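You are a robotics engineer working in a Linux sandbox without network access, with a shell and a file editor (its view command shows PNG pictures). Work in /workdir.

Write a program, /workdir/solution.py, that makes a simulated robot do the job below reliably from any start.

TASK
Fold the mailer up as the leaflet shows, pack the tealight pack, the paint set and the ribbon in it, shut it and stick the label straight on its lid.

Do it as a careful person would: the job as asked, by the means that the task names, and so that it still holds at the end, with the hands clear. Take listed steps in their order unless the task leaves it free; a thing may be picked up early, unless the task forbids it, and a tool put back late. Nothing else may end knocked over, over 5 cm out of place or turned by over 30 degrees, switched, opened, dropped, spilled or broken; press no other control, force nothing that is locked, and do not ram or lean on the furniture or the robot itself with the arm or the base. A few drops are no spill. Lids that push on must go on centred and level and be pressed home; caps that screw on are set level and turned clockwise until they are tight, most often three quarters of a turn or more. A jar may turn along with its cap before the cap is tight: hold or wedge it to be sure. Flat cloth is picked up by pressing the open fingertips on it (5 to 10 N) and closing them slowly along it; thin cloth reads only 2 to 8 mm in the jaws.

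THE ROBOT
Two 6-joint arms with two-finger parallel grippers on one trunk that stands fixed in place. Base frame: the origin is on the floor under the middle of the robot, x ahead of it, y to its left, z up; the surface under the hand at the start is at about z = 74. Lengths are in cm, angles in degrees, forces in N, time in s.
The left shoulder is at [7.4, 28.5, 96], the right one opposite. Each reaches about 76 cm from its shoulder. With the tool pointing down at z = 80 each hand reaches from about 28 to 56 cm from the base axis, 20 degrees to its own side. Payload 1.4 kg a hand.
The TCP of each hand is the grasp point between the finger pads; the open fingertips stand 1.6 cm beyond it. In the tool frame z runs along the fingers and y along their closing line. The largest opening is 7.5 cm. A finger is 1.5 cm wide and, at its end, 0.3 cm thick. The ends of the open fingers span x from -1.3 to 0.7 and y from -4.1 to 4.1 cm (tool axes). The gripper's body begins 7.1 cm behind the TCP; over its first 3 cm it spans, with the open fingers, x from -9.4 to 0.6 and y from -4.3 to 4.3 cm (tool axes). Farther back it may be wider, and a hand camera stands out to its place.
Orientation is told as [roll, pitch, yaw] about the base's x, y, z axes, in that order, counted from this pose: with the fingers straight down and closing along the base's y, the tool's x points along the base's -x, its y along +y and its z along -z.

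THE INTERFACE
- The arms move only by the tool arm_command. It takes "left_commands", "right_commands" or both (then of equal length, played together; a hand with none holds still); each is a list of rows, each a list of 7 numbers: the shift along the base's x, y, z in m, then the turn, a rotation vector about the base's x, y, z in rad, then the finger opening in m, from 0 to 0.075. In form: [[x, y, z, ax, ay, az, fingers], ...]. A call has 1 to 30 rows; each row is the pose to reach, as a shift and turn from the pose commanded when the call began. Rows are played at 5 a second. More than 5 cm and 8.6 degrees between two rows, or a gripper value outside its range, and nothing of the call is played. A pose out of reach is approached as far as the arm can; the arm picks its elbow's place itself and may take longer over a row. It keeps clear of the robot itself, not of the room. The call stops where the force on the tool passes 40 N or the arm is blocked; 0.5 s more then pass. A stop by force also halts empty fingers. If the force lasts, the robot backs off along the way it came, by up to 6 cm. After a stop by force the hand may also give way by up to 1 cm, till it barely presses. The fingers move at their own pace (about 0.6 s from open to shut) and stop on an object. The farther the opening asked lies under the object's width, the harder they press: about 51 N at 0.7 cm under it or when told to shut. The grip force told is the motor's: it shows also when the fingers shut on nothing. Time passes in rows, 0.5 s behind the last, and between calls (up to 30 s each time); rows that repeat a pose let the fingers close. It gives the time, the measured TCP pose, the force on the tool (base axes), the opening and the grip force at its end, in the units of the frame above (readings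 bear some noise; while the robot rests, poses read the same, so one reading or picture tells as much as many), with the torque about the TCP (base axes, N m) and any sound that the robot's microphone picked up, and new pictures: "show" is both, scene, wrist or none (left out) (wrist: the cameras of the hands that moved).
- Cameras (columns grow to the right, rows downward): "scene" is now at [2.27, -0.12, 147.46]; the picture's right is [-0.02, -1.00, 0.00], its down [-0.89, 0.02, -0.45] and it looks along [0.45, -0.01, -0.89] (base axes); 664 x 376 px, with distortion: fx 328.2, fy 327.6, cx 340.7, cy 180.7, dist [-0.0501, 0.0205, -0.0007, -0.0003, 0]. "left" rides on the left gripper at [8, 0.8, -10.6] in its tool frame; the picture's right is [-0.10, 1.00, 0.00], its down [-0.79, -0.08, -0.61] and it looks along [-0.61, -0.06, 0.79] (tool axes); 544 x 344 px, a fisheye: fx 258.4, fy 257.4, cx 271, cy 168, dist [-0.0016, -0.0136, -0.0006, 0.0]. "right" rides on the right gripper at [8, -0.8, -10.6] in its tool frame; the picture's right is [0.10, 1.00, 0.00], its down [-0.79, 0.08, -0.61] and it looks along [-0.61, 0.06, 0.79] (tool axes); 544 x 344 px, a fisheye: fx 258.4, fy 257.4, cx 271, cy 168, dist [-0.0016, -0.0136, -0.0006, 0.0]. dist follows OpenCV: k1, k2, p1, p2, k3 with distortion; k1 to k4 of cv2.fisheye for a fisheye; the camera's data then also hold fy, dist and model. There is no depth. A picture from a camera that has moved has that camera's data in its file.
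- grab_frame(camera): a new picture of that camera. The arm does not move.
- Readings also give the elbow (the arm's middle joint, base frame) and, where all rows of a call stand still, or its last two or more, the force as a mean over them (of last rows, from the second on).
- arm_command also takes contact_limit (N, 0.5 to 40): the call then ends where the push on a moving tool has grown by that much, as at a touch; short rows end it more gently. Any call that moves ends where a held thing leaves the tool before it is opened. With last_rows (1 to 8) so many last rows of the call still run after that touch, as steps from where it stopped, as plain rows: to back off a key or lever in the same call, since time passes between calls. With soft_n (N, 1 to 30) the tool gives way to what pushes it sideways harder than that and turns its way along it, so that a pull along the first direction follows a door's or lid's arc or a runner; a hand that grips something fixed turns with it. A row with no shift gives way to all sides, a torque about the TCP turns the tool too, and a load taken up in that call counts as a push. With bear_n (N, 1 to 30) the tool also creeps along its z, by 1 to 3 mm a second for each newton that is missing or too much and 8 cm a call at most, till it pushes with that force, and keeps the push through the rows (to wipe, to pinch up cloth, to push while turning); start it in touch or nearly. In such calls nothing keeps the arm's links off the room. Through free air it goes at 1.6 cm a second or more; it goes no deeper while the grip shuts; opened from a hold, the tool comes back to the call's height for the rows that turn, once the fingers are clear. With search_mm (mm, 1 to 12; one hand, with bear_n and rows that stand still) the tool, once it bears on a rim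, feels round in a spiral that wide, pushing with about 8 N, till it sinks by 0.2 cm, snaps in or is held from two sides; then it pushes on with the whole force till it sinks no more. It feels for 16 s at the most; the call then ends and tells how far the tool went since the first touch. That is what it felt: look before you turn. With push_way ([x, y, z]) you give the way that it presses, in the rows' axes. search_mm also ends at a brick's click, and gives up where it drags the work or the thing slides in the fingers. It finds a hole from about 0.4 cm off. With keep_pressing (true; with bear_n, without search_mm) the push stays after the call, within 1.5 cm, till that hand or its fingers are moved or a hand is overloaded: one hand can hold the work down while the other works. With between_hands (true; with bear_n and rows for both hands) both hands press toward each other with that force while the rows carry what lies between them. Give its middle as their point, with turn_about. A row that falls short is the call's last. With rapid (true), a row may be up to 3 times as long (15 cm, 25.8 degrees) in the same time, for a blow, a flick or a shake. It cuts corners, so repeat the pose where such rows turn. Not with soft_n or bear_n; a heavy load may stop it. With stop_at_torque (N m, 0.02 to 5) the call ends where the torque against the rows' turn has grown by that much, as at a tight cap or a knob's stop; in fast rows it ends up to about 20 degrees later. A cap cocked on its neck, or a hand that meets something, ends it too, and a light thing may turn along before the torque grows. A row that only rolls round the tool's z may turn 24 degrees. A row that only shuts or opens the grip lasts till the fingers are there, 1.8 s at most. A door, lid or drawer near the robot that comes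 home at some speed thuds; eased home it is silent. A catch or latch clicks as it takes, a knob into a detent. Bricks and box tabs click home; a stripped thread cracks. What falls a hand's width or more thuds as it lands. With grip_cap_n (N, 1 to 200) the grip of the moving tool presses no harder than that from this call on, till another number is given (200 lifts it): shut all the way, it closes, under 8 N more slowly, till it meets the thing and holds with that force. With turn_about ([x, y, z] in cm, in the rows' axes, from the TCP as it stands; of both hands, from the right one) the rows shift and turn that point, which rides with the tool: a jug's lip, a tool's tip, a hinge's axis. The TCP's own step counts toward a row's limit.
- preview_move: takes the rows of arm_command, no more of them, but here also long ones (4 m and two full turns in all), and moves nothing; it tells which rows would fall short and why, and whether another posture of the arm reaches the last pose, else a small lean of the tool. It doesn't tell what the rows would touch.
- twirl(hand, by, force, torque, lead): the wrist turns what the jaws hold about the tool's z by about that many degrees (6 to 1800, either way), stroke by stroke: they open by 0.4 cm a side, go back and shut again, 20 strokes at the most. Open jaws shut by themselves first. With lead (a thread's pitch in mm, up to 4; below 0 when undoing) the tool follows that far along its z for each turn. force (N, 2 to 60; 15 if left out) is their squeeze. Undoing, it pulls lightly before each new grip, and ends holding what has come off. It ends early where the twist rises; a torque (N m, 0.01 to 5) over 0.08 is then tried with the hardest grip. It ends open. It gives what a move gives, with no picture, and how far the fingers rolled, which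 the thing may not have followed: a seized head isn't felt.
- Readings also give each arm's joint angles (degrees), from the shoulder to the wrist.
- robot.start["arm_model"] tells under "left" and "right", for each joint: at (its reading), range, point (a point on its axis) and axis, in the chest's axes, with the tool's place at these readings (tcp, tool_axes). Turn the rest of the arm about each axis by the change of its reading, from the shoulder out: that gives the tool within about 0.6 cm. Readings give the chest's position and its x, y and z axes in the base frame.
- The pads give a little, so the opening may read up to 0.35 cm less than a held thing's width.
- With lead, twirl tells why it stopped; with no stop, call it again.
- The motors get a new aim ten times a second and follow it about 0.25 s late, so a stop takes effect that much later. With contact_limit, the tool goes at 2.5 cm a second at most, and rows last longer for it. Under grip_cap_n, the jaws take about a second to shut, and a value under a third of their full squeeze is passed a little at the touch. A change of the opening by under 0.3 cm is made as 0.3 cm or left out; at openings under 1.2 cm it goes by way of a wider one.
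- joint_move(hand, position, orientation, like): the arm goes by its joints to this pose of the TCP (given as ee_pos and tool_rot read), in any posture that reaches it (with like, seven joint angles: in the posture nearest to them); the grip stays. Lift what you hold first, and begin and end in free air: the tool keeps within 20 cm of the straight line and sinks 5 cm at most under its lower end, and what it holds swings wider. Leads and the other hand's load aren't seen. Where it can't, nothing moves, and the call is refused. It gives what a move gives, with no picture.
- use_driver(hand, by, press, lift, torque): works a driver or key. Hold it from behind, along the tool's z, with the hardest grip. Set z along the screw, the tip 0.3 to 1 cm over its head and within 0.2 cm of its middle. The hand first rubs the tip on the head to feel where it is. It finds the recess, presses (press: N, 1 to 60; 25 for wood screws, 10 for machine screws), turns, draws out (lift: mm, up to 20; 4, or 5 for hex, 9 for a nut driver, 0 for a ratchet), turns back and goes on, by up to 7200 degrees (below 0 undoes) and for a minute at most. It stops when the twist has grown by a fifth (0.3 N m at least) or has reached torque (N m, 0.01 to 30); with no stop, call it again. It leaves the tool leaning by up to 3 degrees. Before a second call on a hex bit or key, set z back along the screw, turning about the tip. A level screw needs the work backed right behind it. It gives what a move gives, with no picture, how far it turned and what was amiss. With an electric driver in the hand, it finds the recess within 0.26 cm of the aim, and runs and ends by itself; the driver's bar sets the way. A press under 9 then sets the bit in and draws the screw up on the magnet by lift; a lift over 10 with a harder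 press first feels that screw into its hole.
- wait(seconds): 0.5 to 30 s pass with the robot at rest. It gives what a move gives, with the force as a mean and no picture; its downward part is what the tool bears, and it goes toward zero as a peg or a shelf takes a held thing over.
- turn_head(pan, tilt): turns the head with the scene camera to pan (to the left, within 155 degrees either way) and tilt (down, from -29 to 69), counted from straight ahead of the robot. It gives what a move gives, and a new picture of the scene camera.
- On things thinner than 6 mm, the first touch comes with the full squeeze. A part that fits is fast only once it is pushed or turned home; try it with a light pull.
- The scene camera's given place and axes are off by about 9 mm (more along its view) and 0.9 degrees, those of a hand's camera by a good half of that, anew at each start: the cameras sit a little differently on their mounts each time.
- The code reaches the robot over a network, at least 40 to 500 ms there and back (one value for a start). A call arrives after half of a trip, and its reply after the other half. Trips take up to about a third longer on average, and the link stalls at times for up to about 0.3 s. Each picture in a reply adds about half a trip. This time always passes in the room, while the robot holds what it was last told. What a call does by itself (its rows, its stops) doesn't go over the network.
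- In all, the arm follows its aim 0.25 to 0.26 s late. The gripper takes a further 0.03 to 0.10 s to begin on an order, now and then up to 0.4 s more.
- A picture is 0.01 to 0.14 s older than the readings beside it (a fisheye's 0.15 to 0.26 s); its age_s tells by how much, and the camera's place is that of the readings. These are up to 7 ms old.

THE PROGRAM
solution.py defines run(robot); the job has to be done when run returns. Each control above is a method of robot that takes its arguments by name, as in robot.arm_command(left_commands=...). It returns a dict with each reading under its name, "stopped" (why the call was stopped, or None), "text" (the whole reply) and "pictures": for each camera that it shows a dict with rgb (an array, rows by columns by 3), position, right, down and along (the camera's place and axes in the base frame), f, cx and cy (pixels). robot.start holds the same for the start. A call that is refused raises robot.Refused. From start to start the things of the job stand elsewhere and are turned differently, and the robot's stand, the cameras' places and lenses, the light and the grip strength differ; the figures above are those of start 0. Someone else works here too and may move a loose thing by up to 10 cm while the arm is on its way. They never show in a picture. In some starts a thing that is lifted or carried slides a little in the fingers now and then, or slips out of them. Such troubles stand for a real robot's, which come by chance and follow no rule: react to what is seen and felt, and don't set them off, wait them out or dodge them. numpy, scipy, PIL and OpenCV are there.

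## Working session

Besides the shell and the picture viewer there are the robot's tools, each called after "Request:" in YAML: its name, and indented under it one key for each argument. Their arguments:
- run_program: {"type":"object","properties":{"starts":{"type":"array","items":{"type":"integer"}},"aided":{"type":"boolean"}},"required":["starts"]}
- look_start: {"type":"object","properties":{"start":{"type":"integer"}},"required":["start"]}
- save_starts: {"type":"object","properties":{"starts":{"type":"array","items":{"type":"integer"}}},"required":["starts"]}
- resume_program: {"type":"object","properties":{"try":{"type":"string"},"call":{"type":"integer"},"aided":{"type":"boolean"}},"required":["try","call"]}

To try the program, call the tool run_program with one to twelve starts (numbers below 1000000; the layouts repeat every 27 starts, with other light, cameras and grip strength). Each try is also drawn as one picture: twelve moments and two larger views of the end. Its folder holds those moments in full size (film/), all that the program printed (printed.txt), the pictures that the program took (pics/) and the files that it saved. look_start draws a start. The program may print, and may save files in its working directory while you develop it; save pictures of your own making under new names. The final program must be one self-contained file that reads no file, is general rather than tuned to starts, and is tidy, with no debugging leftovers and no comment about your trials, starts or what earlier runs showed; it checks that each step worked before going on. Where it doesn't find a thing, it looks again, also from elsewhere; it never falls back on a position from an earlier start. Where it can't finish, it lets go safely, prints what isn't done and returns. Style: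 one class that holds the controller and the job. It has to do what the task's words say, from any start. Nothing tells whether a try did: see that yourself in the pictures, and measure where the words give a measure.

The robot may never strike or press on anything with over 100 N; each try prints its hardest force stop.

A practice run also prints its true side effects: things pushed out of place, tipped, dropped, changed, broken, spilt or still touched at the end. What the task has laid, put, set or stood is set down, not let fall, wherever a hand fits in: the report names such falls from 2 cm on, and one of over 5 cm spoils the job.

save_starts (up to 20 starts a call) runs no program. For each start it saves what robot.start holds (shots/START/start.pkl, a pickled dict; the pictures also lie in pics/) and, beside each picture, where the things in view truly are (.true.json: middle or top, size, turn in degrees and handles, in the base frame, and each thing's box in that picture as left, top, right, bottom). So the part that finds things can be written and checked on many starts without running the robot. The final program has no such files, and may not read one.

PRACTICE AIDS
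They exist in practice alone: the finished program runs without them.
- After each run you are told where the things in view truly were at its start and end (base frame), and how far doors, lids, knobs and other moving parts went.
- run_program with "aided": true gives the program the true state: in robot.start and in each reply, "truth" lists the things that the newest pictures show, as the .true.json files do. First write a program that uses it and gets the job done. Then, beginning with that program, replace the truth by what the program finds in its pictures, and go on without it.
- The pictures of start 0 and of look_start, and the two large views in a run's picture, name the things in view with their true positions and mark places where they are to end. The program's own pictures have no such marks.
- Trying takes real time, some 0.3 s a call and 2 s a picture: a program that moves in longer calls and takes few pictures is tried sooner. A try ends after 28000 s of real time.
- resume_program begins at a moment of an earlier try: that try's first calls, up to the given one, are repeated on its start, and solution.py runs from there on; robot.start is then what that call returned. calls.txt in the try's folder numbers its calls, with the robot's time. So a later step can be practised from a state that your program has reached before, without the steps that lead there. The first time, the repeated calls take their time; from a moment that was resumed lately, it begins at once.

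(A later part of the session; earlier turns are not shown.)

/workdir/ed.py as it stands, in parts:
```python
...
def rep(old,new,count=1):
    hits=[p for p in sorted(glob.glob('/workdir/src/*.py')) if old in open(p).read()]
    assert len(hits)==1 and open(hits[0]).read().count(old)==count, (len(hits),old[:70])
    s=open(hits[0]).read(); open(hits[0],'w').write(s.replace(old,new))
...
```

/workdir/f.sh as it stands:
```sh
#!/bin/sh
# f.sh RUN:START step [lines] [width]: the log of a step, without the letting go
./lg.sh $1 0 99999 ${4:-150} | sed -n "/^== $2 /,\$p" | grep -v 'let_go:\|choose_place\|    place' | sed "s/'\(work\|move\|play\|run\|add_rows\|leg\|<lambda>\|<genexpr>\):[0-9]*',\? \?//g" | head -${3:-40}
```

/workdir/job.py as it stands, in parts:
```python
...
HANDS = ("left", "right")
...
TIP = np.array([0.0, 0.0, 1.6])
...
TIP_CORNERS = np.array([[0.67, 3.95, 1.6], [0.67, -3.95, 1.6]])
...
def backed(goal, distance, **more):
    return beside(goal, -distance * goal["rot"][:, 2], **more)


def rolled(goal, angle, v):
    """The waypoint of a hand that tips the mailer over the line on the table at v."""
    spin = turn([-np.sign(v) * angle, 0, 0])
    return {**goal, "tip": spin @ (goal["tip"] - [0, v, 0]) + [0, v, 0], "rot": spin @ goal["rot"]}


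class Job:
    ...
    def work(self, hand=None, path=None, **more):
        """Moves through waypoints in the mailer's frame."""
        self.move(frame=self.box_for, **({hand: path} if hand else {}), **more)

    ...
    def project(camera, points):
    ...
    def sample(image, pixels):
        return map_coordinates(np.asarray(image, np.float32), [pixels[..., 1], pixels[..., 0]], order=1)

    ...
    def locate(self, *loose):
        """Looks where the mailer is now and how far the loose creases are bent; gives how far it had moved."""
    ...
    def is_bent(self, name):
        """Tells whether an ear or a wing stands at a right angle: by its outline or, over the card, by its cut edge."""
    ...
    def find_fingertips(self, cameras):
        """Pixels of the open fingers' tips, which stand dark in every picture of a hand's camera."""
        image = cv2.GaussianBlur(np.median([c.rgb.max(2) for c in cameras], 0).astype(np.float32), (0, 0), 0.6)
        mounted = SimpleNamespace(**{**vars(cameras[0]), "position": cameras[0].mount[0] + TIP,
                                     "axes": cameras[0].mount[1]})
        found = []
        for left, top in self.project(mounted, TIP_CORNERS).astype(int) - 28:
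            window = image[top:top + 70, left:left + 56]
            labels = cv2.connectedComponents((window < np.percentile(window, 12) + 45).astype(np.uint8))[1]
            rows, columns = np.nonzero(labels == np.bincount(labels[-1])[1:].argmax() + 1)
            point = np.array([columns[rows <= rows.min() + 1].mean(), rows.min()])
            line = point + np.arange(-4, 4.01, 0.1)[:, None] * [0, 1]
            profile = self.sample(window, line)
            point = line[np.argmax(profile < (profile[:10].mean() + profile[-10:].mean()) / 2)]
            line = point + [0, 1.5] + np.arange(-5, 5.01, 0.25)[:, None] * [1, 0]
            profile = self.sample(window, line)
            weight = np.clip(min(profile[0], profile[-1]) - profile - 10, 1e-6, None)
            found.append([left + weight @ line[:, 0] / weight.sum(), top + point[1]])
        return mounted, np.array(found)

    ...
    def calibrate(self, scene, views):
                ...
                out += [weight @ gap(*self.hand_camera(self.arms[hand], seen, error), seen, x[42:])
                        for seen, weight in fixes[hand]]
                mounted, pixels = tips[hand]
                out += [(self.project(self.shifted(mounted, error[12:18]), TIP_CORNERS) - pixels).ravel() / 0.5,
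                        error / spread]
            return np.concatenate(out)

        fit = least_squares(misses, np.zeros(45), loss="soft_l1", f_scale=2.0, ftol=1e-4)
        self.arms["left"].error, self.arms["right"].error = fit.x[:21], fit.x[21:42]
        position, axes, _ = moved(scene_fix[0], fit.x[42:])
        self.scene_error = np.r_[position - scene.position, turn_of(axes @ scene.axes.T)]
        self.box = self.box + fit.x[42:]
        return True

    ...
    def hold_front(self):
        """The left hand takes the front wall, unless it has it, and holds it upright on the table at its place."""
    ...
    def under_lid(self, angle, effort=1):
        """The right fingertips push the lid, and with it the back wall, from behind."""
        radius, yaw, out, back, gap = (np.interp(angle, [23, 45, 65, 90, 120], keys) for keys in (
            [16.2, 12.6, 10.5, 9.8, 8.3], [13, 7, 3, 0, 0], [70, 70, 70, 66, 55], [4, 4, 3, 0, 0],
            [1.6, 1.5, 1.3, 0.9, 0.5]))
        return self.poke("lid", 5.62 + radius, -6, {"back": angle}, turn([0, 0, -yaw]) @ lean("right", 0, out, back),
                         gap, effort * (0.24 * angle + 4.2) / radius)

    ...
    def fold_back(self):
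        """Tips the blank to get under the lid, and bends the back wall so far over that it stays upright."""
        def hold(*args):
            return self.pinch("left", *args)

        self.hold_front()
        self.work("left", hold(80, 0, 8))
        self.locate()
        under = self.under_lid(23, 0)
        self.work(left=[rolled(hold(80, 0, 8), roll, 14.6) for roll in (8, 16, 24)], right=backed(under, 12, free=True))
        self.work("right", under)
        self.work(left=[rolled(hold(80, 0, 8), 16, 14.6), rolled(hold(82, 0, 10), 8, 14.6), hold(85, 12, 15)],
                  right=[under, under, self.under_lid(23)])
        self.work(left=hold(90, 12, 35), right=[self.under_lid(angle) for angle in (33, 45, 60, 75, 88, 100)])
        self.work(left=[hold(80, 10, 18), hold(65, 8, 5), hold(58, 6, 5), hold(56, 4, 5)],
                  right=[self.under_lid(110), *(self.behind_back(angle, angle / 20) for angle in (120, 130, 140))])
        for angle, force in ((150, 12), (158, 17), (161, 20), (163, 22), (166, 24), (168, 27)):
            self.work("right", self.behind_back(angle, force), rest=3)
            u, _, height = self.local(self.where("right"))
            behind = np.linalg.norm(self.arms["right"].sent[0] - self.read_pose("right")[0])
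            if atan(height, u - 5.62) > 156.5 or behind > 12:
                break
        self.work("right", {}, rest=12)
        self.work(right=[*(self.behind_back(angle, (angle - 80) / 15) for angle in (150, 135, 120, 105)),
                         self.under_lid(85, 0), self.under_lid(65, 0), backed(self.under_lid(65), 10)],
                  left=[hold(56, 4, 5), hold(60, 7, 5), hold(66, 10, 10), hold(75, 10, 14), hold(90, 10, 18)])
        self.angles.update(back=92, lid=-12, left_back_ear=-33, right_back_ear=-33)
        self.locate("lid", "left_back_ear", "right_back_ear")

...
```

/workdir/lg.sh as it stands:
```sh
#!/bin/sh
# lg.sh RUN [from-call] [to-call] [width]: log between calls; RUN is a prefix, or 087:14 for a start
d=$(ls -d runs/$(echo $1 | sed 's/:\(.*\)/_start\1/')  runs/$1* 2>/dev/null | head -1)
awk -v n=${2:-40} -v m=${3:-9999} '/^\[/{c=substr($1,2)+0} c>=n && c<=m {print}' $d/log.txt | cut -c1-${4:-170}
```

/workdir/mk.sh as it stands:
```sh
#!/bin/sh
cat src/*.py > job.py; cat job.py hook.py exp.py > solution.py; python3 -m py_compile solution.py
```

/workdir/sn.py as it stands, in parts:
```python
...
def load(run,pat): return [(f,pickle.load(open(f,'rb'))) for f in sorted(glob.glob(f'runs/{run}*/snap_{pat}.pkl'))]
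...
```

```bash
cd /workdir && cat src/8_job.py hook.py; ./f.sh 122:157 find 70 170 | tail -55
```

```text
    # ---------------------------------------------------------------- the job

    def steps(self):
        """What is to be done, the method that does it, and the creases that it leaves in doubt if it fails."""
        def flap(name, fold):
            return f"fold the {name.replace('_', ' ')} in", partial(self.fold_flap, name, fold), [name, "lid"]

        def side(hand):
            return (f"roll the {hand} side wall over", partial(self.fold_side, hand),
                    [f"{hand}_outer", f"{hand}_inner"])

        return [("find the flat mailer", self.survey, []),
                ("raise the front wall", self.fold_front, ["front"]),
                flap("right_front_ear", self.fold_front_ear),
                ("raise the back wall", self.fold_back, ["back", "lid"]),
                flap("right_back_ear", self.fold_back_ear),
                ("set the back wall upright", self.straighten_back, ["lid"]),
                side("right"),
                ("change hands", self.change_hands, ["lid"]),
                flap("left_front_ear", self.fold_front_ear),
                flap("left_back_ear", self.fold_back_ear),
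                side("left"),
                ("pack the three things", self.pack, ["lid"]),
                flap("left_wing", self.fold_wing),
                ("bend the tuck flap", self.fold_tuck, ["lid", "tuck"]),
                flap("right_wing", self.fold_wing),
                ("shut the lid", self.shut_lid, []),
                ("stick the label on", self.stick_label, [])]

    def let_go(self):
        """Stops pushing, sets down what is carried, opens both hands and takes them clear of the work."""
        with suppress(RuntimeError, self.robot.Refused):
            self.move(**{hand: dict(push=(0, 0, 0), rows=5) for hand in HANDS})
        self.halt()
        with suppress(RuntimeError, self.robot.Refused):
            self.put_back()
        for hand, arm in self.arms.items():
            if hand == "left" and self.slip is not None:
                continue
            with suppress(RuntimeError, self.robot.Refused):
                self.move(**{hand: dict(grip=min(self.width(hand) + 2.4, 7.5), rows=2)}, rest=2, grip_cap_n=200)
                arm.held_box, here = None, self.aim(hand)
                ways = [backed(here, 9), beside(backed(here, 5), 5 * UP), beside(here, 7 * UP)]
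                if here["tip"][2] < TABLE + 21:
                    self.move(step=1.5, **{hand: max(ways, key=lambda goal: min(self.margin(hand, goal), 1))})
        for hand, arm in self.arms.items():
            with suppress(RuntimeError, self.robot.Refused):
                self.park(hand)
            with suppress(self.robot.Refused):
                self.reply = self.robot.joint_move(hand=hand, position=[30, 42 * SIDE[hand], 97.5],
                                                   orientation=[0, 0, 0], like=self.reply[hand + "_joint angles"])
                arm.sent, arm.q = (np.array([30, 42 * SIDE[hand], 97.5]), DOWN), self.read_joints(hand)

    def attempt(self, what, step, creases):
        """Does a step, beginning it anew if something goes wrong; tells whether it got done."""
        for _ in range(3):
            try:
                step()
                return True
            except (RuntimeError, self.robot.Refused) as trouble:
                print(f"Trying to {what}: {trouble}.")
                self.let_go()
                self.relocate(creases)
        return False

    def run(self):
        steps = self.steps()
        while steps and self.attempt(*steps[0]):
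            steps.pop(0)
        if steps:
            print("Not done: " + "; ".join(what for what, _, _ in steps) + ".")
        else:
            print("The mailer is folded, packed, shut and labelled.")


def run(robot):
    Job(robot).run()


# ======================================================== development hook
import pickle, sys, time, traceback
np.set_printoptions(suppress=True, linewidth=170, precision=2)
SHORT = {'front wall':'F','back wall':'B','lid':'L','tuck flap':'T','left front ear':'lfe','right front ear':'rfe','left back ear':'lbe','right back ear':'rbe','left outer wall':'lo','right outer wall':'ro','left wall top':'lt','right wall top':'rt','left inner wall':'li','right inner wall':'ri','left lid wing':'lw','right lid wing':'rw'}
PIV = {'F': (-5.62, 0), 'B': (5.62, 0), 'lo': (0, 9.82), 'ro': (0, -9.82)}
def log(*a):
    with open('log.txt', 'a') as f: print(*a, file=f)
def truebox(truth):
    T = {t['name']: t for t in truth}; m = T.get('mailer')
    if not m: return None
    A = {SHORT[n[7:]]: t for n, t in T.items() if n[7:] in SHORT}
    y = [atan(A[k]['axis'][1], A[k]['axis'][0]) + o for k, o in (('F', -90), ('B', 90), ('L', 90), ('lo', 0), ('ro', 180)) if k in A]
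    return np.array([*m['centre'][:2], np.mean([(a + 180) % 360 - 180 for a in y]) if y else (m['yaw'] + 270) % 360 - 180])
class Counted:
    def __init__(s, robot, n=0): s._r = robot; s.n = n; s.notes = []; s.start = robot.start; s.Refused = robot.Refused; s.truth = robot.start.get('truth') or []
    def __getattr__(s, name):
        f = getattr(s._r, name)
        def call(**k):
            o = f(**k); s.n += 1
            if name == 'preview_move' and 'short' in o['text']: s.notes[:] = [n for n in s.notes if n[:2] != 'PV'] + ['PV%d:' % (1 + sum(int(n[2]) for n in s.notes if n[:2] == 'PV') % 9) + re.sub(r'hand would fall short|the arm would meet|; .*', '', o['text'])[:60]]
            if o.get('truth'): s.truth = o['truth']
            s.notes += re.findall('heard:.*', o.get('text', '')) + ([o['stopped'][:90]] if o.get('stopped') else []) + re.findall('.*short.*', o.get('text', '') if name != 'preview_move' else '')
            return o
        return call
class Dev(Job):
    gauge = np.zeros(3); last = {}; known = {}
    def caller(s):
        f = sys._getframe(1)
        while f.f_code.co_name in ('move', 'work', 'play', 'drive', 'settle', 'tell', 'approach', 'look', 'carry', 'locate', 'stand_by', 'park', '<genexpr>', '<lambda>'): f = f.f_back
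        return f'{f.f_code.co_name}:{f.f_lineno}'
    def tell(s, hands=(), tag=''):
        T = {t['name']: t for t in s.robot.truth}; A = {SHORT[n[7:]]: round(t['now']) for n, t in T.items() if n[7:] in SHORT}
        ch = {k: v for k, v in A.items() if abs(v - s.last.get(k, 0)) > 1.5}; s.last = {**s.last, **ch}; s.known = {**s.known, **A}
        b = truebox(s.robot.truth); box = ''
        if b is not None and s.box is not None:
            d = b - s.gauge - s.box; box = 'd[%.1f,%.1f,%.0f]' % tuple(d) + (' tilt%d' % T['mailer']['tilt'] if T['mailer']['tilt'] > 1 else '')
        H = ' '.join(f"{h[0].upper()}{(s.local(s.where(h)) if s.box is not None else s.where(h)).round(1).tolist()}F{np.array(s.reply[h + '_wrist_force']).round().astype(int).tolist()}g{s.width(h):.1f}/{s.reply[h + '_grip_force']:.0f}".replace(' ', '') for h in hands)
        log(f"[{s.robot.n}] {s.caller()} {tag}", ' '.join(f'{k}={v}' for k, v in ch.items()), '|', box, H, *s.robot.notes); s.robot.notes.clear()
    def play(s, rows, **k):
        try: super().play(rows, **k)
        finally:
            if s.caller()[:6] != 'settle' and sys._getframe(1).f_code.co_name != 'settle': s.tell(list(rows))
        for c in WATCH.get(s.caller().split(':')[0], ()): s.look(c)
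    def move(s, **k):
        P = {h: (k[h] if isinstance(k[h], list) else [k[h]]) for h in HANDS if h in k}
        if s.caller().split(':')[0] not in WATCH: return super().move(**k)
        n = max(map(len, P.values()))
        for i in range(n): super().move(**{**k, **{h: p[i] if i < len(p) else {} for h, p in P.items()}, **({} if i == n - 1 else {'rest': 0})})
    def look(s, name='scene'):
        c = super().look(name)
        pickle.dump(dict(camera=c, box=s.box, angles=s.angles, truth=s.robot.truth, gauge=s.gauge, known=s.known), open(f'snap_{s.robot.n:03d}_{s.caller().split(":")[0]}_{name}.pkl', 'wb'))
        return c
    def fit_mailer(s, camera, loose, reach):
        f = super().fit_mailer(camera, loose, reach); b = truebox(s.robot.truth)
        if reach == 4: return f
        if f and (loose or abs(f.x[:3] / [1, 1, 4]).max() > .3 or f.wrong > 15 or b is None or abs((f.box - b + s.gauge) / [1, 1, 4]).max() > .3): log('    fit', reach, 'moved', f.x[:3], 'err', f.box - (b - s.gauge) if b is not None else '', {k: round(f.angles[k]) for k in loose}, f.matched, f.wrong)
        if not f: log('    fit none')
        return f
    def calibrate(s, *a):
        ok = super().calibrate(*a); b = truebox(s.robot.truth)
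        if ok and b is not None: s.gauge = b - s.box
        log('calibrated', ok, s.box, 'gauge', s.gauge); return ok
    def filling(s):
        a = super().filling(); log('    filling', a, [(t['name'], s.local(t['centre'] - np.r_[s.gauge[:2], 0]).round(1).tolist(), t['yaw'], t['tilt']) for t in s.robot.truth if t['name'] in PLACES]); return a
    def is_bent(s, name):
        r = super().is_bent(name); log('    is_bent', name, r); return r
    def lid_angle(s):
        r = super().lid_angle(); log('    lid_angle', r); return r
    def choose_place(s, *a, **k):
        g = super().choose_place(*a, **k); log('    place', g); return g
    def relocate(s, c):
        super().relocate(c); log('    relocated', s.box, {k: round(s.angles.get(k, 0)) for k in c})
    def save(s, name):
        pickle.dump(dict(n=s.robot.n, seen={h: s.read_joints(h) for h in HANDS}, job={k: v for k, v in s.__dict__.items() if k not in ('robot', 'reply')}), open('ck_' + name + '.pkl', 'wb'))
        log(f"== {name} call {s.robot.n} t={s.reply['time_s']:.0f} cpu={time.process_time():.0f}", s.box, ' '.join(f'{k}={v}' for k, v in s.known.items() if abs(v) > 2))
NAMES = 'find front rfe back rbe straight rside change lfe lbe lside tea lw tuck rw shut label'.split()
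def run(robot):
    j = Dev(Counted(robot))
    def logged(step):
        def go():
            try: step()
            except Exception:
                log('TROUBLE', [f'{f.name}:{f.lineno}' for f in traceback.extract_tb(sys.exc_info()[2])[1:]], repr(sys.exc_info()[1]))
                try: j.look()
                except Exception: pass
                if not RETRY: raise KeyboardInterrupt
                raise
        return go
    try:
        if RESUME:
            import glob
            sts = [(p, pickle.load(open(p, 'rb'))) for r in (RESUME if isinstance(RESUME, list) else [RESUME]) for p in glob.glob('/workdir/runs/%s*/ck_%s.pkl' % r)]
            p, st = min(sts, key=lambda e: sum(abs(e[1]['job']['arms'][h].q - j.read_joints(h)).sum() for h in HANDS) if 'seen' not in e[1] else sum(abs(e[1]['seen'][h] - j.read_joints(h)).sum() for h in HANDS))
            first = p.split('ck_')[1][:-4]; first = {'pai': 'tea', 'rib': 'tea'}.get(first, first); log('resumed', p); st['job']['filled'] = None if isinstance(st['job'].get('filled'), dict) else st['job'].get('filled'); j.__dict__.update(st['job']); j.robot.n = st['n']; fix(j)
        for name, (what, step, creases) in list(zip(NAMES, j.steps()))[NAMES.index(first) if RESUME else 0:]:
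            j.save(name)
            if name == UNTIL: break
            if not j.attempt(what, logged(step), creases): log('FAILED', name); return
        else: j.save('end')
        extra(j)
    except (Exception, KeyboardInterrupt):
        log('FAILED', [f'{f.name}:{f.lineno}' for f in traceback.extract_tb(sys.exc_info()[2])], repr(sys.exc_info()[1]))
RETRY = True
RESUME = None; UNTIL = None; WATCH = {}
def extra(j): pass
def fix(j): pass
def _slip(s):
    r = Job.label_slip(s); log('    slip', r, [(s.local(np.array(t['centre']) - np.r_[s.gauge[:2], 0]) - s.local(s.where('left')), t['yaw'], t['tilt']) for t in s.robot.truth if t['name'] == 'label']); return r
Dev.label_slip = _slip
[44] survey:927   | d[1.2,-1.3,0] R[3.8,1.3,8.9]F[-1,0,0]g7.5/0
[47] survey:927   | d[1.2,-1.3,0] R[-7.6,-2.0,12.8]F[-1,0,0]g7.5/0
[50] survey:927   | d[1.2,-1.3,0] R[4.8,8.0,9.2]F[-1,-2,0]g7.5/0
[53] survey:927   | d[1.2,-1.3,0] R[0.7,5.3,12.9]F[1,1,0]g7.5/0
[56] survey:929   | d[1.2,-1.3,0] R[-0.7,-37.7,22.0]F[0,0,0]g7.5/0
    fit 2 moved [0.32 0.01 0.26] err [-0.88  1.31 -0.03] {} 279 1
    fit 2 moved [0.32 0.01 0.25] err [-0.88  1.31 -0.04] {} 288 1
calibrated True [35.32 -5.8  -5.92] gauge [0.38 0.   0.21]
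== front call 57 t=80 cpu=10 [35.32 -5.8  -5.92] 
    fit 2 moved [ 0.    0.   -0.02] err [ 0.    0.01 -0.02] {'front': 0} 286 1
[70] slide_blank:962   | d[-0.0,-0.0,0] R[0.9,0.5,8.6]F[1,0,1]g7.5/0
[73] slide_blank:963   | d[0.0,-0.0,-0] R[-0.7,-1.1,-0.9]F[0,0,1]g7.5/0
[75] slide_blank:970   | d[0.0,-0.0,-0] R[3.3,0.3,-1.0]F[-2,0,0]g7.5/0
[78] slide_blank:970   | d[0.0,-0.0,-0] R[7.1,1.6,-1.1]F[-1,-1,1]g7.5/0
[81] slide_blank:970   | d[0.1,0.1,-0] R[10.7,3.0,-1.4]F[-2,-1,0]g7.5/0
[84] slide_blank:970   | d[0.5,0.2,0] R[14.4,4.4,-1.4]F[-2,0,1]g7.5/0
    fit 2 moved [0.48 0.2  0.  ] err [-0.    0.02 -0.03] {} 206 0
[87] slide_blank:970   | d[0.9,0.4,0] R[17.4,5.5,-1.3]F[-3,-1,2]g7.5/0
    fit 2 moved [0.9  0.29 0.01] err [-0.   -0.09 -0.02] {} 152 0
[90] slide_blank:970   | d[0.3,0.1,0] R[17.2,5.2,-1.3]F[-2,-1,1]g7.5/0
[93] slide_blank:973   | d[-0.2,-0.1,0] R[1.1,0.3,8.6]F[1,0,-1]g7.5/0
[95] slide_blank:974   | d[-0.2,-0.1,0] R[0.9,-28.1,16.9]F[0,0,-1]g0.0/44
[98] slide_blank:962   | d[0.1,0.0,0] R[0.9,0.6,8.6]F[-1,0,0]g7.5/0
[101] slide_blank:963   | d[0.1,0.0,0] R[-0.6,-1.3,-1.0]F[0,-1,1]g7.5/0
[103] slide_blank:970   | d[0.1,0.0,0] R[1.9,-0.4,-1.0]F[-1,0,0]g7.5/0
[106] slide_blank:970   | d[0.0,0.0,0] R[4.2,0.2,-1.0]F[-1,-2,1]g7.5/0
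[109] slide_blank:970   | d[0.0,0.0,0] R[6.4,1.0,-1.2]F[-1,0,0]g7.5/0
[112] slide_blank:970   | d[0.0,0.0,0] R[8.8,1.6,-1.3]F[-1,0,0]g7.5/0
[115] slide_blank:970   | d[0.2,0.1,0] R[11.1,2.4,-1.3]F[-2,0,1]g7.5/0
[118] slide_blank:970   | d[0.4,0.1,0] R[13.2,3.0,-1.3]F[-2,-2,1]g7.5/0
    fit 2 moved [ 0.3   0.07 -0.01] err [-0.07 -0.01 -0.26] {} 227 0
[121] slide_blank:973   | d[-0.9,-0.2,0] R[1.2,0.3,8.5]F[0,0,-2]g7.5/0
[123] slide_blank:974   | d[-0.9,-0.2,0] R[0.8,-28.1,16.9]F[1,0,-1]g0.0/44
    fit 2 moved [-0.93 -0.25 -0.03] err [-0.   -0.05 -0.29] {} 289 0
[126] slide_blank:962   | d[0.0,0.1,0] R[0.9,0.7,8.6]F[-1,0,0]g7.5/0
[129] slide_blank:963   | d[0.0,0.1,0] R[-0.6,-1.2,-0.9]F[1,-1,0]g7.5/0
[131] slide_blank:970   | d[0.0,0.1,0] R[2.6,-0.2,-1.0]F[0,-1,1]g7.5/0
[134] slide_blank:970   | d[-0.0,0.1,0] R[5.5,0.8,-1.1]F[-1,0,0]g7.5/0
[137] slide_blank:970   | d[0.0,0.1,0] R[8.5,1.8,-1.3]F[-1,0,0]g7.5/0
[140] slide_blank:970   | d[0.1,0.1,0] R[11.6,2.8,-1.4]F[-1,-1,0]g7.5/0
[143] slide_blank:970   | d[0.4,0.1,0] R[14.4,3.7,-1.3]F[-3,0,1]g7.5/0
    fit 2 moved [0.32 0.11 0.11] err [-0.1  -0.02 -0.26] {} 218 0
[146] slide_blank:970   | d[0.7,0.2,0] R[16.5,4.4,-1.3]F[-3,-1,0]g7.5/0
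    fit 2 moved [0.68 0.22 0.02] err [-0.02  0.   -0.23] {} 176 1
[149] slide_blank:973   | d[-1.3,-0.4,-0] R[1.1,0.3,8.6]F[0,0,-1]g7.5/0
[151] slide_blank:974   | d[-1.3,-0.4,-0] R[0.7,-28.1,17.1]F[1,0,0]g0.0/44
    fit 2 moved [-1.36 -0.42 -0.22] err [-0.08 -0.02  0.12] {} 286 1
TROUBLE ['fold_front:1104', 'slide_blank:976'] RuntimeError("the blank didn't slide to its place")
    relocated [35.84 -5.52 -6.45] {'front': 0}
    fit 2 moved [ 0.01  0.01 -0.03] err [-0.08 -0.02  0.11] {'front': 0} 290 1
[181] slide_blank:962   | d[0.1,0.0,-0] R[0.8,0.5,8.5]F[-1,0,0]g7.5/0
[184] slide_blank:963   | d[0.1,0.0,-0] R[-0.5,-1.1,-0.9]F[0,0,0]g7.5/0
[186] slide_blank:970   | d[0.1,0.0,-0] R[3.0,-0.7,-1.0]F[-1,0,0]g7.5/0
[189] slide_blank:970   | d[0.1,0.0,-0] R[6.4,-0.3,-1.0]F[-1,0,0]g7.5/0
[192] slide_blank:970   | d[0.1,0.0,-0] R[9.9,0.2,-1.3]F[0,1,0]g7.5/0
```

```bash
cd /workdir && cat > t25.py <<'E'
import pickle,sys,glob,numpy as np
np.set_printoptions(suppress=True,linewidth=200,precision=1)
for d in sorted(glob.glob('runs/%s*'%sys.argv[1])):
    try: st=pickle.load(open(d+'/ck_front.pkl','rb'))['job']
    except Exception as e: print(d,e); continue
    for h in ('left','right'): print(d[5:],h[0],st['arms'][h].error[:18])
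E
python3 t25.py 122; ls runs/122_start157 | head -40 | tr '\n' ' '; ./f.sh 122:148 front 45 170
```

```text
122_start135 l [-0.5  0.2  0.9  1.8 -0.6 -2.1  0.6 -0.2 -0.1  0.6 -0.6  0.7  0.2 -0.2 -0.   0.2 -0.   0.3]
122_start135 r [ 0.1  0.3  0.5 -2.5 -2.  -3.1 -0.4  0.3  0.4 -0.8 -0.4  0.2 -0.2  0.2  0.4 -0.2  0.1 -0.2]
122_start136 l [ 0.3  0.   1.1  0.9  1.7 -0.3  0.2 -0.5 -0.1  0.6 -0.8 -0.4 -0.2  0.6  0.9  0.2 -0.1 -0. ]
122_start136 r [ 0.1  0.4  0.9  1.6  1.1 -4.5  0.3  0.4  0.  -0.6 -1.   0.2  0.3 -0.2 -0.3 -0.1  0.5  0.2]
122_start138 l [ 0.1 -0.2  0.4  1.3 -0.2  1.7 -0.3  0.1 -0.2  0.8 -0.5 -0.2  0.2 -0.  -0.2 -0.   0.2  0.1]
122_start138 r [-0.4  0.1  1.   4.1  0.1  2.5  0.9  0.2 -0.1  0.1 -0.5 -0.5 -0.  -0.2  0.1  0.4 -0.3  0.2]
122_start139 l [ 0.   0.4  0.8 -0.1  0.8 -1.  -0.  -0.5  0.1  0.6 -0.8 -0.  -0.5 -0.2  0.  -0.3  0.1 -0.2]
122_start139 r [ 0.2  1.   0.6  0.   0.8 -1.4  0.1  0.3  0.3 -0.7 -1.1  0.2 -0.7  0.7  0.9  0.2 -0.4 -0.1]
122_start140 l [-0.   0.1  0.7  1.9  1.1  4.4  0.6 -0.4 -0.1  0.7 -0.6  0.   0.1  0.   0.2  0.3 -0.5  0.5]
122_start140 r [ 0.3 -0.3  0.9 -0.6  1.6 -2.7 -0.1  0.1  0.1 -0.6 -0.6  0.5 -1.   0.1  0.4  0.1 -0.3  0.1]
122_start141 l [ 0.4  0.5  0.2 -0.   0.7  3.6 -0.4 -0.  -0.   0.3 -0.7 -0.5  0.4  0.  -0.5  0.3 -0.1  0.2]
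122_start141 r [-0.1 -0.  -0.   3.9  1.  -0.9  0.9  0.  -0.2 -0.9 -0.1 -0.2 -0.5  0.5  1.  -0.1  0.   0. ]
122_start142 l [ 0.1  0.2  0.9 -0.7  1.8  3.4 -0.1 -0.1  0.1  0.8 -0.7 -0.1  0.2 -0.1 -0.3 -0.  -0.4 -0.2]
122_start142 r [-0.   0.2  0.6  0.8 -0.8  2.7  0.6 -0.1 -0.  -0.5 -0.6 -0.1  0.4 -0.   0.3 -0.5 -0.3 -0.1]
122_start143 l [-0.2  0.6  0.5 -0.8 -1.6 -3.1  0.1  0.  -0.1  0.6 -1.   0.3 -0.1  0.3  1.   0.1 -0.  -0.2]
122_start143 r [-0.1  0.5  1.  -2.7 -0.7  1.2 -0.4  0.2  0.4 -0.6 -0.8 -0.1  0.5  0.3  0.4 -0.  -0.   0.3]
122_start148 l [-0.2  0.5  0.3 -0.2 -1.6 17.1 -0.   0.2 -0.4  0.3 -0.6  0.3 -0.8  1.9 -0.7  0.2  0.1 18.3]
122_start148 r [-0.2  0.2  0.4 -0.7 -1.1  2.9 -0.5 -0.  -0.2 -0.5 -0.8 -0.3  0.3  0.4 -0.7 -0.3 -0.2 -0. ]
122_start151 l [-0.3  0.4 -0.1  1.2 -0.7  2.3  0.3  0.  -0.   0.4 -0.4  0.4 -0.8  0.3  0.7  0.2  0.2 -0.1]
122_start151 r [ 0.2  0.3  0.3 -1.9 -0.3 -3.9 -0.2  0.1  0.2 -0.6 -0.7  0.2  0.5 -0.  -0.8  0.5 -0.  -0.6]
122_start154 l [ 0.1  0.1  0.4 -2.9  0.3  2.7 -0.3  0.   0.4  0.6 -0.  -0.2 -0.4 -0.2 -0.5  0.1 -0.1 -0.1]
122_start154 r [-0.1  0.4  1.1 -1.6  1.   3.4 -0.   0.3  0.3 -0.3 -0.8 -0.2  0.3 -0.1 -0.7 -0.  -0.3 -0. ]
122_start157 l [ 0.1  0.3  1.  -1.2  0.   0.5 -0.1 -0.2  0.2  0.6 -0.7 -0.2  0.7 -0.1 -1.4 -0.2 -0.3 -0.1]
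122_start157 r [-0.1  0.1  1.2  0.4  1.3  1.1  0.3  0.4 -0.3 -0.4 -0.7 -0.1 -1.4  0.2 -0.9 -0.  -0.7  0. ]
calls.txt ck_find.pkl ck_front.pkl film film.png log.txt pics printed.txt snap_004_survey_scene.pkl snap_007_survey_left.pkl snap_010_survey_left.pkl snap_013_survey_left.pkl snap_016_survey_left.pkl snap_019_survey_left.pkl snap_022_survey_left.pkl snap_025_survey_left.pkl snap_028_survey_left.pkl snap_033_survey_right.pkl snap_036_survey_right.pkl snap_039_survey_right.pkl snap_042_survey_right.pkl snap_045_survey_right.pkl snap_048_survey_right.pkl snap_051_survey_right.pkl snap_054_survey_right.pkl snap_057_survey_scene.pkl snap_060_choose_place_scene.pkl snap_061_choose_place_scene.pkl snap_062_fold_front_scene.pkl snap_067_choose_place_scene.pkl snap_068_choose_place_scene.pkl snap_071_slide_blank_scene.pkl snap_076_slide_blank_scene.pkl snap_079_slide_blank_scene.pkl snap_082_slide_blank_scene.pkl snap_085_slide_blank_scene.pkl snap_088_slide_blank_scene.pkl snap_091_slide_blank_scene.pkl snap_096_slide_blank_scene.pkl snap_099_slide_blank_scene.pkl == front call 57 t=93 cpu=12 [45.82 -4.15 28.15] 
    fit 2 moved [0.   0.   0.03] err [-0.    0.01  0.04] {'front': 0} 270 0
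[68] fold_front:1106   | d[0.0,-0.0,-0] L[7.2,27.9,17.1]F[2,0,0]g0.0/47 R[-19.2,-21.5,16.8]F[0,-1,0]g0.0/42
[70] lift_front_edge:1015   | d[0.0,-0.0,-0] L[-8.8,3.6,7.2]F[-1,0,0]g7.4/0
    fit 2 moved [ 0.02 -0.02 -0.01] err [ 0.02 -0.01  0.03] {'front': 0} 183 0
[73] lift_front_edge:1016   | d[-0.0,0.0,-0] L[-8.8,3.5,1.7]F[0,0,0]g7.4/0
[81] lift_front_edge:1018   | d[-0.0,0.1,-0] L[-9.6,5.5,-1.7]F[1,0,18]g7.4/1
[83] lift_front_edge:1019   | d[-0.1,0.1,-0] L[-9.4,5.6,-1.7]F[1,0,19]g6.8/2
[85] lift_front_edge:1021  F=2 | d[-0.1,0.1,-0] L[-9.5,5.8,-1.8]F[0,0,19]g6.5/10
[89] lift_front_edge:1022  F=0 | d[-0.3,0.1,-0] L[-6.3,4.8,-0.5]F[-1,-1,15]g0.0/46
[91] lift_front_edge:1025   | d[-0.3,0.1,-0] L[-8.7,5.4,2.5]F[0,1,9]g7.4/0
[93] lift_front_edge:1026   | d[0.6,-0.2,0] L[-7.8,3.5,7.2]F[2,-1,-1]g7.5/0
    fit 2 moved [ 0.63 -0.18  0.36] err [ 0.05  0.01 -0.11] {'front': 1} 194 0
[96] fold_front:1109   | d[-0.0,-0.0,0] L[6.9,28.1,17.2]F[1,0,1]g0.0/44
    fit 2 moved [ 0.01  0.01 -0.09] err [ 0.05  0.03 -0.2 ] {'front': 0} 272 0
[103] fold_front:1106   | d[-0.1,-0.0,0] L[6.8,28.1,17.2]F[1,0,0]g0.0/44 R[-20.0,-20.9,16.7]F[0,0,0]g0.0/43
[105] lift_front_edge:1015   | d[-0.1,-0.0,0] L[-8.6,3.5,7.2]F[-1,1,-1]g7.4/0
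    fit 2 moved [ 0.02 -0.02 -0.01] err [ 0.08  0.   -0.22] {'front': -1} 189 0
[108] lift_front_edge:1016   | d[-0.1,-0.0,0] L[-8.5,3.5,1.8]F[0,0,0]g7.4/0
[114] lift_front_edge:1018   | d[-0.1,-0.0,0] L[-9.2,4.0,-0.6]F[4,2,18]g7.3/0
[116] lift_front_edge:1019   | d[-0.1,-0.0,0] L[-9.4,4.2,-0.9]F[5,0,21]g7.0/0
[118] lift_front_edge:1021   | d[0.1,0.1,0] L[-12.1,5.1,-1.3]F[0,0,23]g0.0/6
[122] lift_front_edge:1022   | d[1.3,1.6,-2] L[-9.0,5.9,-0.4]F[-5,-4,14]g0.0/0
[124] lift_front_edge:1025   | d[2.6,1.8,-2] L[-10.2,6.0,2.7]F[-4,0,10]g7.4/0
[126] lift_front_edge:1026   | d[4.8,1.9,-2] L[-7.8,3.2,7.3]F[2,0,0]g7.5/0
    fit 2 moved [ 4.86  1.83 -2.41] err [ 0.03 -0.07 -0.08] {'front': 0} 201 0
[129] fold_front:1109   | d[-0.0,0.1,0] L[1.2,30.5,17.2]F[2,0,0]g0.0/46
    fit 2 moved [0.   0.03 0.06] err [ 0.04 -0.04 -0.02] {'front': 0} 287 0
[136] fold_front:1106   | d[-0.0,0.0,0] L[1.2,30.5,17.2]F[0,0,-1]g0.0/46 R[-23.4,-19.7,17.0]F[1,-1,0]g0.0/42
[138] lift_front_edge:1015   | d[-0.0,0.0,0] L[-8.8,3.4,7.2]F[0,2,1]g7.4/0
    fit 2 moved [ 0.01  0.   -0.01] err [ 0.04 -0.04 -0.03] {'front': 0} 214 0
[141] lift_front_edge:1016   | d[-0.0,0.0,0] L[-8.6,3.2,2.0]F[0,1,1]g7.4/0
[147] lift_front_edge:1018   | d[-0.0,0.0,0] L[-9.6,4.6,-1.0]F[5,1,18]g7.3/0
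[149] lift_front_edge:1019   | d[-0.0,0.0,0] L[-9.9,4.8,-1.3]F[4,1,20]g6.9/0
[151] lift_front_edge:1021   | d[-0.2,-0.1,0] L[-11.1,5.2,-1.4]F[0,0,21]g4.0/7
[155] lift_front_edge:1022   | d[-0.3,0.0,0] L[-8.6,4.4,-0.6]F[-3,-5,15]g0.0/41
[157] lift_front_edge:1025   | d[-0.0,0.1,0] L[-10.8,5.0,2.4]F[-2,-1,9]g7.4/0
[159] lift_front_edge:1026   | d[0.5,0.1,-0] L[-7.9,3.4,7.2]F[3,-1,-1]g7.5/0
    fit 2 moved [ 0.4   0.13 -0.56] err [-0.05 -0.   -0.08] {'front': 1} 220 1
[162] fold_front:1109   | d[0.1,0.0,0] L[0.6,30.5,17.3]F[2,0,1]g0.0/46
TROUBLE ['fold_front:1113'] RuntimeError("the front wall's edge can't be lifted")
    relocated [51.78 -2.31 25.46] {'front': 0}
    fit 2 moved [ 0.02 -0.01  0.02] err [-0.02  0.04 -0.09] {'front': 0} 288 1
[191] fold_front:1106   | d[0.0,-0.0,0] L[0.6,30.8,17.3]F[2,0,0]g0.0/43 R[-23.7,-19.7,16.6]F[-1,0,0]g0.0/46
[193] lift_front_edge:1015   | d[0.0,-0.0,0] L[-8.9,3.5,7.1]F[-1,1,0]g7.4/0
```

```bash
cd /workdir && cat > t26.py <<'E'
import pickle,sys,glob,numpy as np,cv2
from job import *
j=Job.__new__(Job); rows=[]
for a in sys.argv[1:]:
    d,h=a.split(':')
    cams=[pickle.load(open(p,'rb'))['camera'] for p in sorted(glob.glob(f'runs/{d}/snap_*_survey_{h}.pkl'))][-8:]
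    m,px=j.find_fingertips(cams); nom=j.project(m,TIP_CORNERS)
    print(a,px.round(1).tolist(),nom.round(1).tolist())
    im=np.median([c.rgb for c in cams],0).astype(np.uint8)[:,:,::-1]
    im=cv2.resize(im,None,fx=3,fy=3,interpolation=cv2.INTER_NEAREST)
    for p in px: cv2.circle(im,tuple(np.int32((p+.5)*3)),4,(0,255,0),1)
    for p in nom:
        cv2.circle(im,tuple(np.int32((p+.5)*3)),4,(0,255,255),1); l,t=p.astype(int)-28; cv2.rectangle(im,(l*3,t*3),(l*3+168,t*3+210),(255,255,0),1)
    rows.append(im[450:900,400:1250])
while len(rows)%2: rows.append(rows[0]*0)
cv2.imwrite('view/a.png',np.vstack([np.hstack(rows[i:i+2]) for i in range(0,len(rows),2)]))
E
python3 t26.py 122_start148:left 122_start157:right 122_start157:left 122_start140:right
```

```text
122_start148:left [[338.5, 99.0], [215.3, 149.8]] [[339.5, 131.4], [200.8, 143.2]]
122_start157:right [[337.5, 112.0], [198.5, 100.0]] [[338.8, 144.6], [199.0, 132.9]]
122_start157:left [[335.4, 127.7], [207.5, 138.6]] [[340.3, 130.5], [199.4, 142.4]]
122_start140:right [[345.8, 131.6], [198.7, 119.4]] [[340.7, 144.7], [202.2, 133.2]]
```

View /workdir/view/a.png

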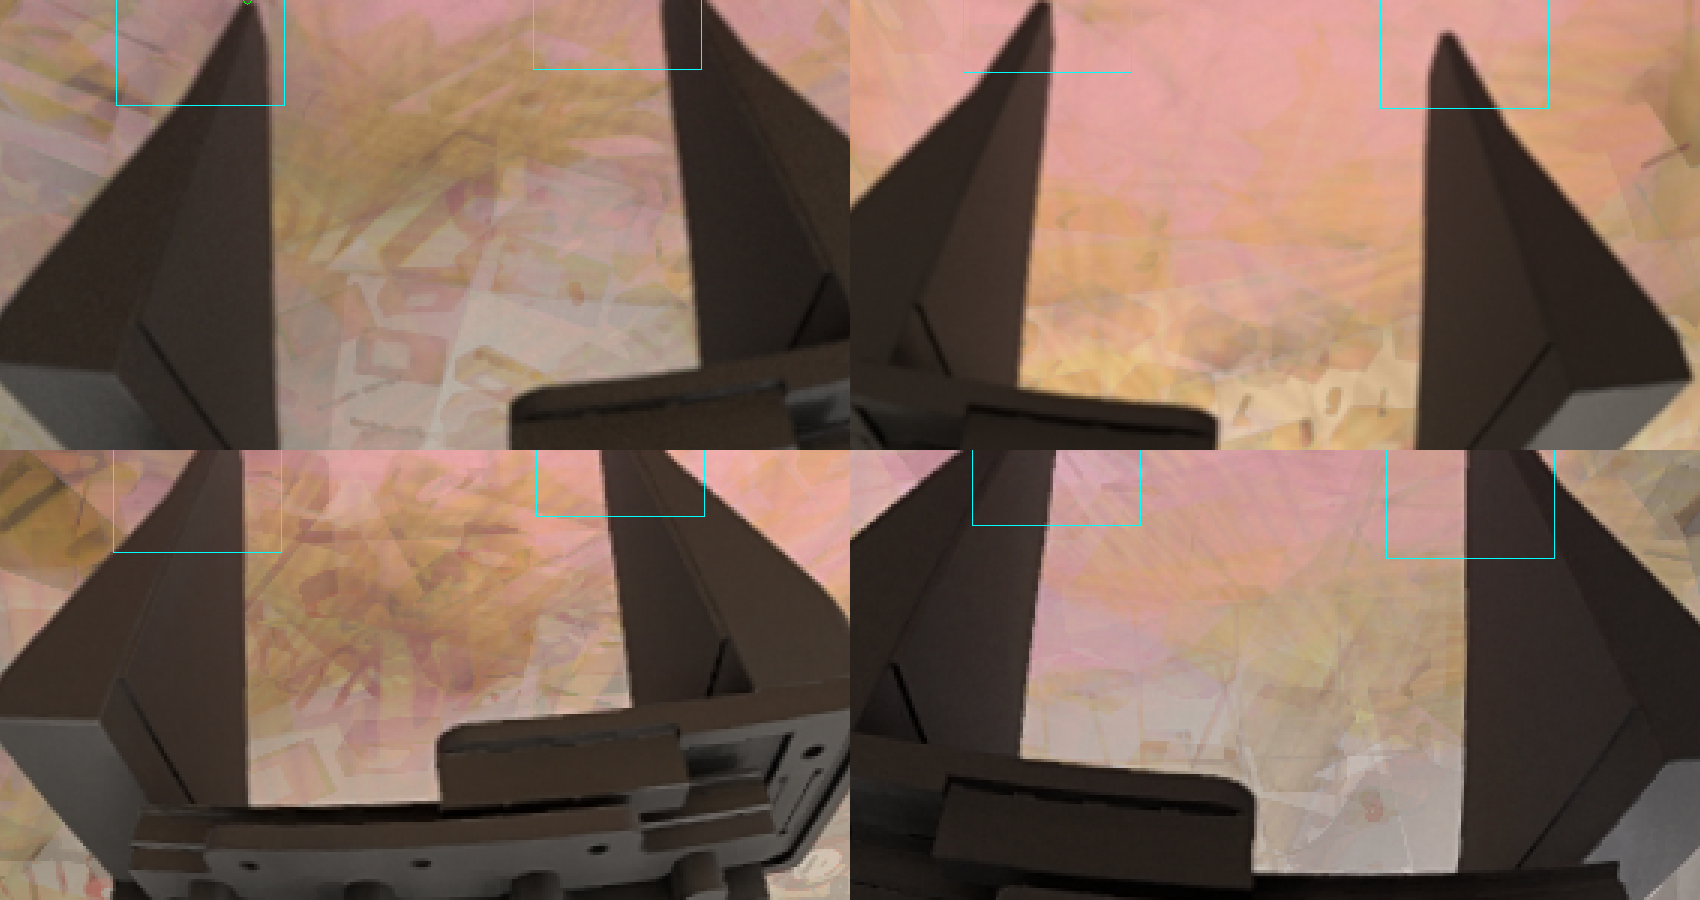

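```bash
cd /workdir && cat > t27.py <<'E'
import pickle,sys,glob,numpy as np,cv2,os
from job import *
j=Job.__new__(Job)
def new(self,cameras):
        image = cv2.GaussianBlur(np.median([c.rgb.max(2) for c in cameras], 0).astype(np.float32), (0, 0), 0.6)
        mounted = SimpleNamespace(**{**vars(cameras[0]), "position": cameras[0].mount[0] + TIP,
                                     "axes": cameras[0].mount[1]})
        found = []
        for left, top in self.project(mounted, TIP_CORNERS).astype(int) - 45:
            window = image[top:top + 120, left:left + 90]
            labels = cv2.connectedComponents((window < np.percentile(window[-20:], 5) + 45).astype(np.uint8))[1]
            rows, columns = np.nonzero(labels == np.bincount(labels[-1])[1:].argmax() + 1)
            point = np.array([columns[rows <= rows.min() + 1].mean(), rows.min()])
            line = point + np.arange(-4, 4.01, 0.1)[:, None] * [0, 1]
            profile = self.sample(window, line)
            point = line[np.argmax(profile < (profile[:10].mean() + profile[-10:].mean()) / 2)]
            line = point + [0, 1.5] + np.arange(-5, 5.01, 0.25)[:, None] * [1, 0]
            profile = self.sample(window, line)
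            weight = np.clip(min(profile[0], profile[-1]) - profile - 10, 1e-6, None)
            found.append([left + weight @ line[:, 0] / weight.sum(), top + point[1]])
            self.info.append((np.percentile(window[-20:], 5),np.percentile(window[:30],5)))
        return mounted, np.array(found)
seen=set(); D=[]; I=[]
for d in sorted(glob.glob('runs/*')):
  for h in HANDS:
    ps=sorted(glob.glob(f'{d}/snap_*_survey_{h}.pkl'))[-8:]
    if len(ps)<8 or (d.split('_')[-1],h) in seen: continue
    try: cams=[pickle.load(open(p,'rb'))['camera'] for p in ps]; m,px=j.find_fingertips(cams)
    except Exception as e: print(d,e); continue
    seen.add((d.split('_')[-1],h)); j.info=[]
    p2=new(j,cams)[1]; nom=j.project(m,TIP_CORNERS); D.append((p2-nom).ravel()); I+=j.info
    if abs(px-p2).max()>.4: print(d,h,(px-nom).round(1).tolist(),(p2-nom).round(1).tolist())
D=np.array(D); print(len(D),D.mean(0).round(1),D.std(0).round(1),abs(D).max(0).round(1),(D[:,1]-D[:,3]).std(),abs(D[:,1]-D[:,3]).max(),abs(D[:,0]-D[:,2]).max()); I=np.array(I); print(np.percentile(I,[0,5,50,95,100],axis=0).round())
E
python3 t27.py
```

```text
runs/071_start35 right [[1.4, 12.7], [-1.0, -32.4]] [[1.5, 12.8], [17.8, 13.7]]
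runs/122_start148 left [[-1.0, -32.4], [14.6, 6.6]] [[18.2, 7.2], [14.6, 6.6]]
runs/122_start157 right [[-1.3, -32.6], [-0.5, -32.9]] [[-6.5, 16.0], [-2.1, 16.7]]
102 [-0.5  1.5 -0.9  1.5] [6.2 5.7 6.5 5.8] [19.2 16.  17.8 16.7] 0.7915091278690894 1.9802138352118561 16.30116612015641
[[ 27. 101.]
 [ 36. 134.]
 [ 45. 181.]
 [ 56. 217.]
 [ 63. 229.]]
```

```bash
cd /workdir && grep -h -A0 "fold_back:.*tilt" runs/1[12]*/log.txt | grep "R\[1[5-9]" | grep -o "tilt[0-9]*" | sort | uniq -c | sort -k2.5n | tr '\n' ' '; cat ed.py; PYTHONPATH=. python3 - <<'E'
from ed import *
rep("""TIP_CORNERS).astype(int) - 28:
            window = image[top:top + 70, left:left + 56]
            labels = cv2.connectedComponents((window < np.percentile(window, 12) + 45).astype(np.uint8))[1]
""","""TIP_CORNERS).astype(int) - 45:
            window = image[top:top + 120, left:left + 90]
            labels = cv2.connectedComponents((window < np.percentile(window[-20:], 5) + 45).astype(np.uint8))[1]
""")
rep("""        self.arms["left"].error, self.arms["right"].error = fit.x[:21], fit.x[21:42]
""","""        if (abs(fit.x[:42]) > 6 * np.tile(spread, 2)).any():
            return False
        self.arms["left"].error, self.arms["right"].error = fit.x[:21], fit.x[21:42]
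""")
rep("""        self.hold_front()
        self.work("left", hold(80, 0, 8))
        self.locate()
        under = self.under_lid(23, 0)
        self.work(left=[rolled(hold(80, 0, 8), roll, 14.6) for roll in (8, 16, 24)], right=backed(under, 12, free=True))
        self.work("right", under)
        self.work(left=[rolled(hold(80, 0, 8), 16, 14.6), rolled(hold(82, 0, 10), 8, 14.6), hold(85, 12, 15)],
                  right=[under, under, self.under_lid(23)])
        self.work(left=hold(90, 12, 35), right=[self.under_lid(angle) for angle in (33, 45, 60, 75, 88, 100)])
""","""        self.hold_front()
        self.work("left", hold(80, 0, 8))
        self.locate()
        under = self.under_lid(23, 0)
        self.work(left=[rolled(hold(80, 0, 8), roll, 21) for roll in (8, 16, 24)], right=backed(under, 12, free=True))
        self.work("right", under)
        self.work(left=[rolled(hold(80, 0, 8), 16, 21), rolled(hold(82, 0, 10), 8, 21), hold(85, 12, 15)],
                  right=[under, under, self.under_lid(23)])
        self.work(left=hold(90, 12, 35), right=[self.under_lid(angle) for angle in (33, 45, 60, 75, 88, 100)])
        if not self.is_bent("back"):
            raise RuntimeError("the lid didn't come up")
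""")
E
cat > exp.py <<'E'
RESUME=[('122_start139','back'),('122_start143','back'),('122_start140','back'),('122_start136','back')]
UNTIL='rbe'
E
./mk.sh; grep -h "^== back" runs/122_start1{39,43,40,36}/log.txt
```

```text
      1 tilt11       1 tilt21       1 tilt24       1 tilt9       2 tilt25      12 tilt22      14 tilt23 import glob
def rep(old,new,count=1):
    hits=[p for p in sorted(glob.glob('/workdir/src/*.py')) if old in open(p).read()]
    assert len(hits)==1 and open(hits[0]).read().count(old)==count, (len(hits),old[:70])
    s=open(hits[0]).read(); open(hits[0],'w').write(s.replace(old,new))
def method(name,new):
    import re
    for p in sorted(glob.glob('/workdir/src/*.py')):
        s=open(p).read(); m=re.search(r'(    @staticmethod\n)?    def %s\(.*?\n(?=\n    (def |@|# ---)|\n*\Z)'%name,s,re.S)
        if m: open(p,'w').write(s[:m.start()]+(new.strip('\n')+'\n' if new else '')+s[m.end()+(0 if new else 1):]); return
    raise KeyError(name)
== back call 172 t=193 cpu=13 [38.36  2.74 -2.01] F=87 rfe=93
== back call 210 t=232 cpu=14 [37.51 -1.13  0.13] rfe=93 F=86
== back call 150 t=171 cpu=12 [39.02 -0.95 -0.67] rfe=93 F=87
== back call 180 t=228 cpu=13 [39.02 -1.35 -1.06] rfe=94 F=85
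```

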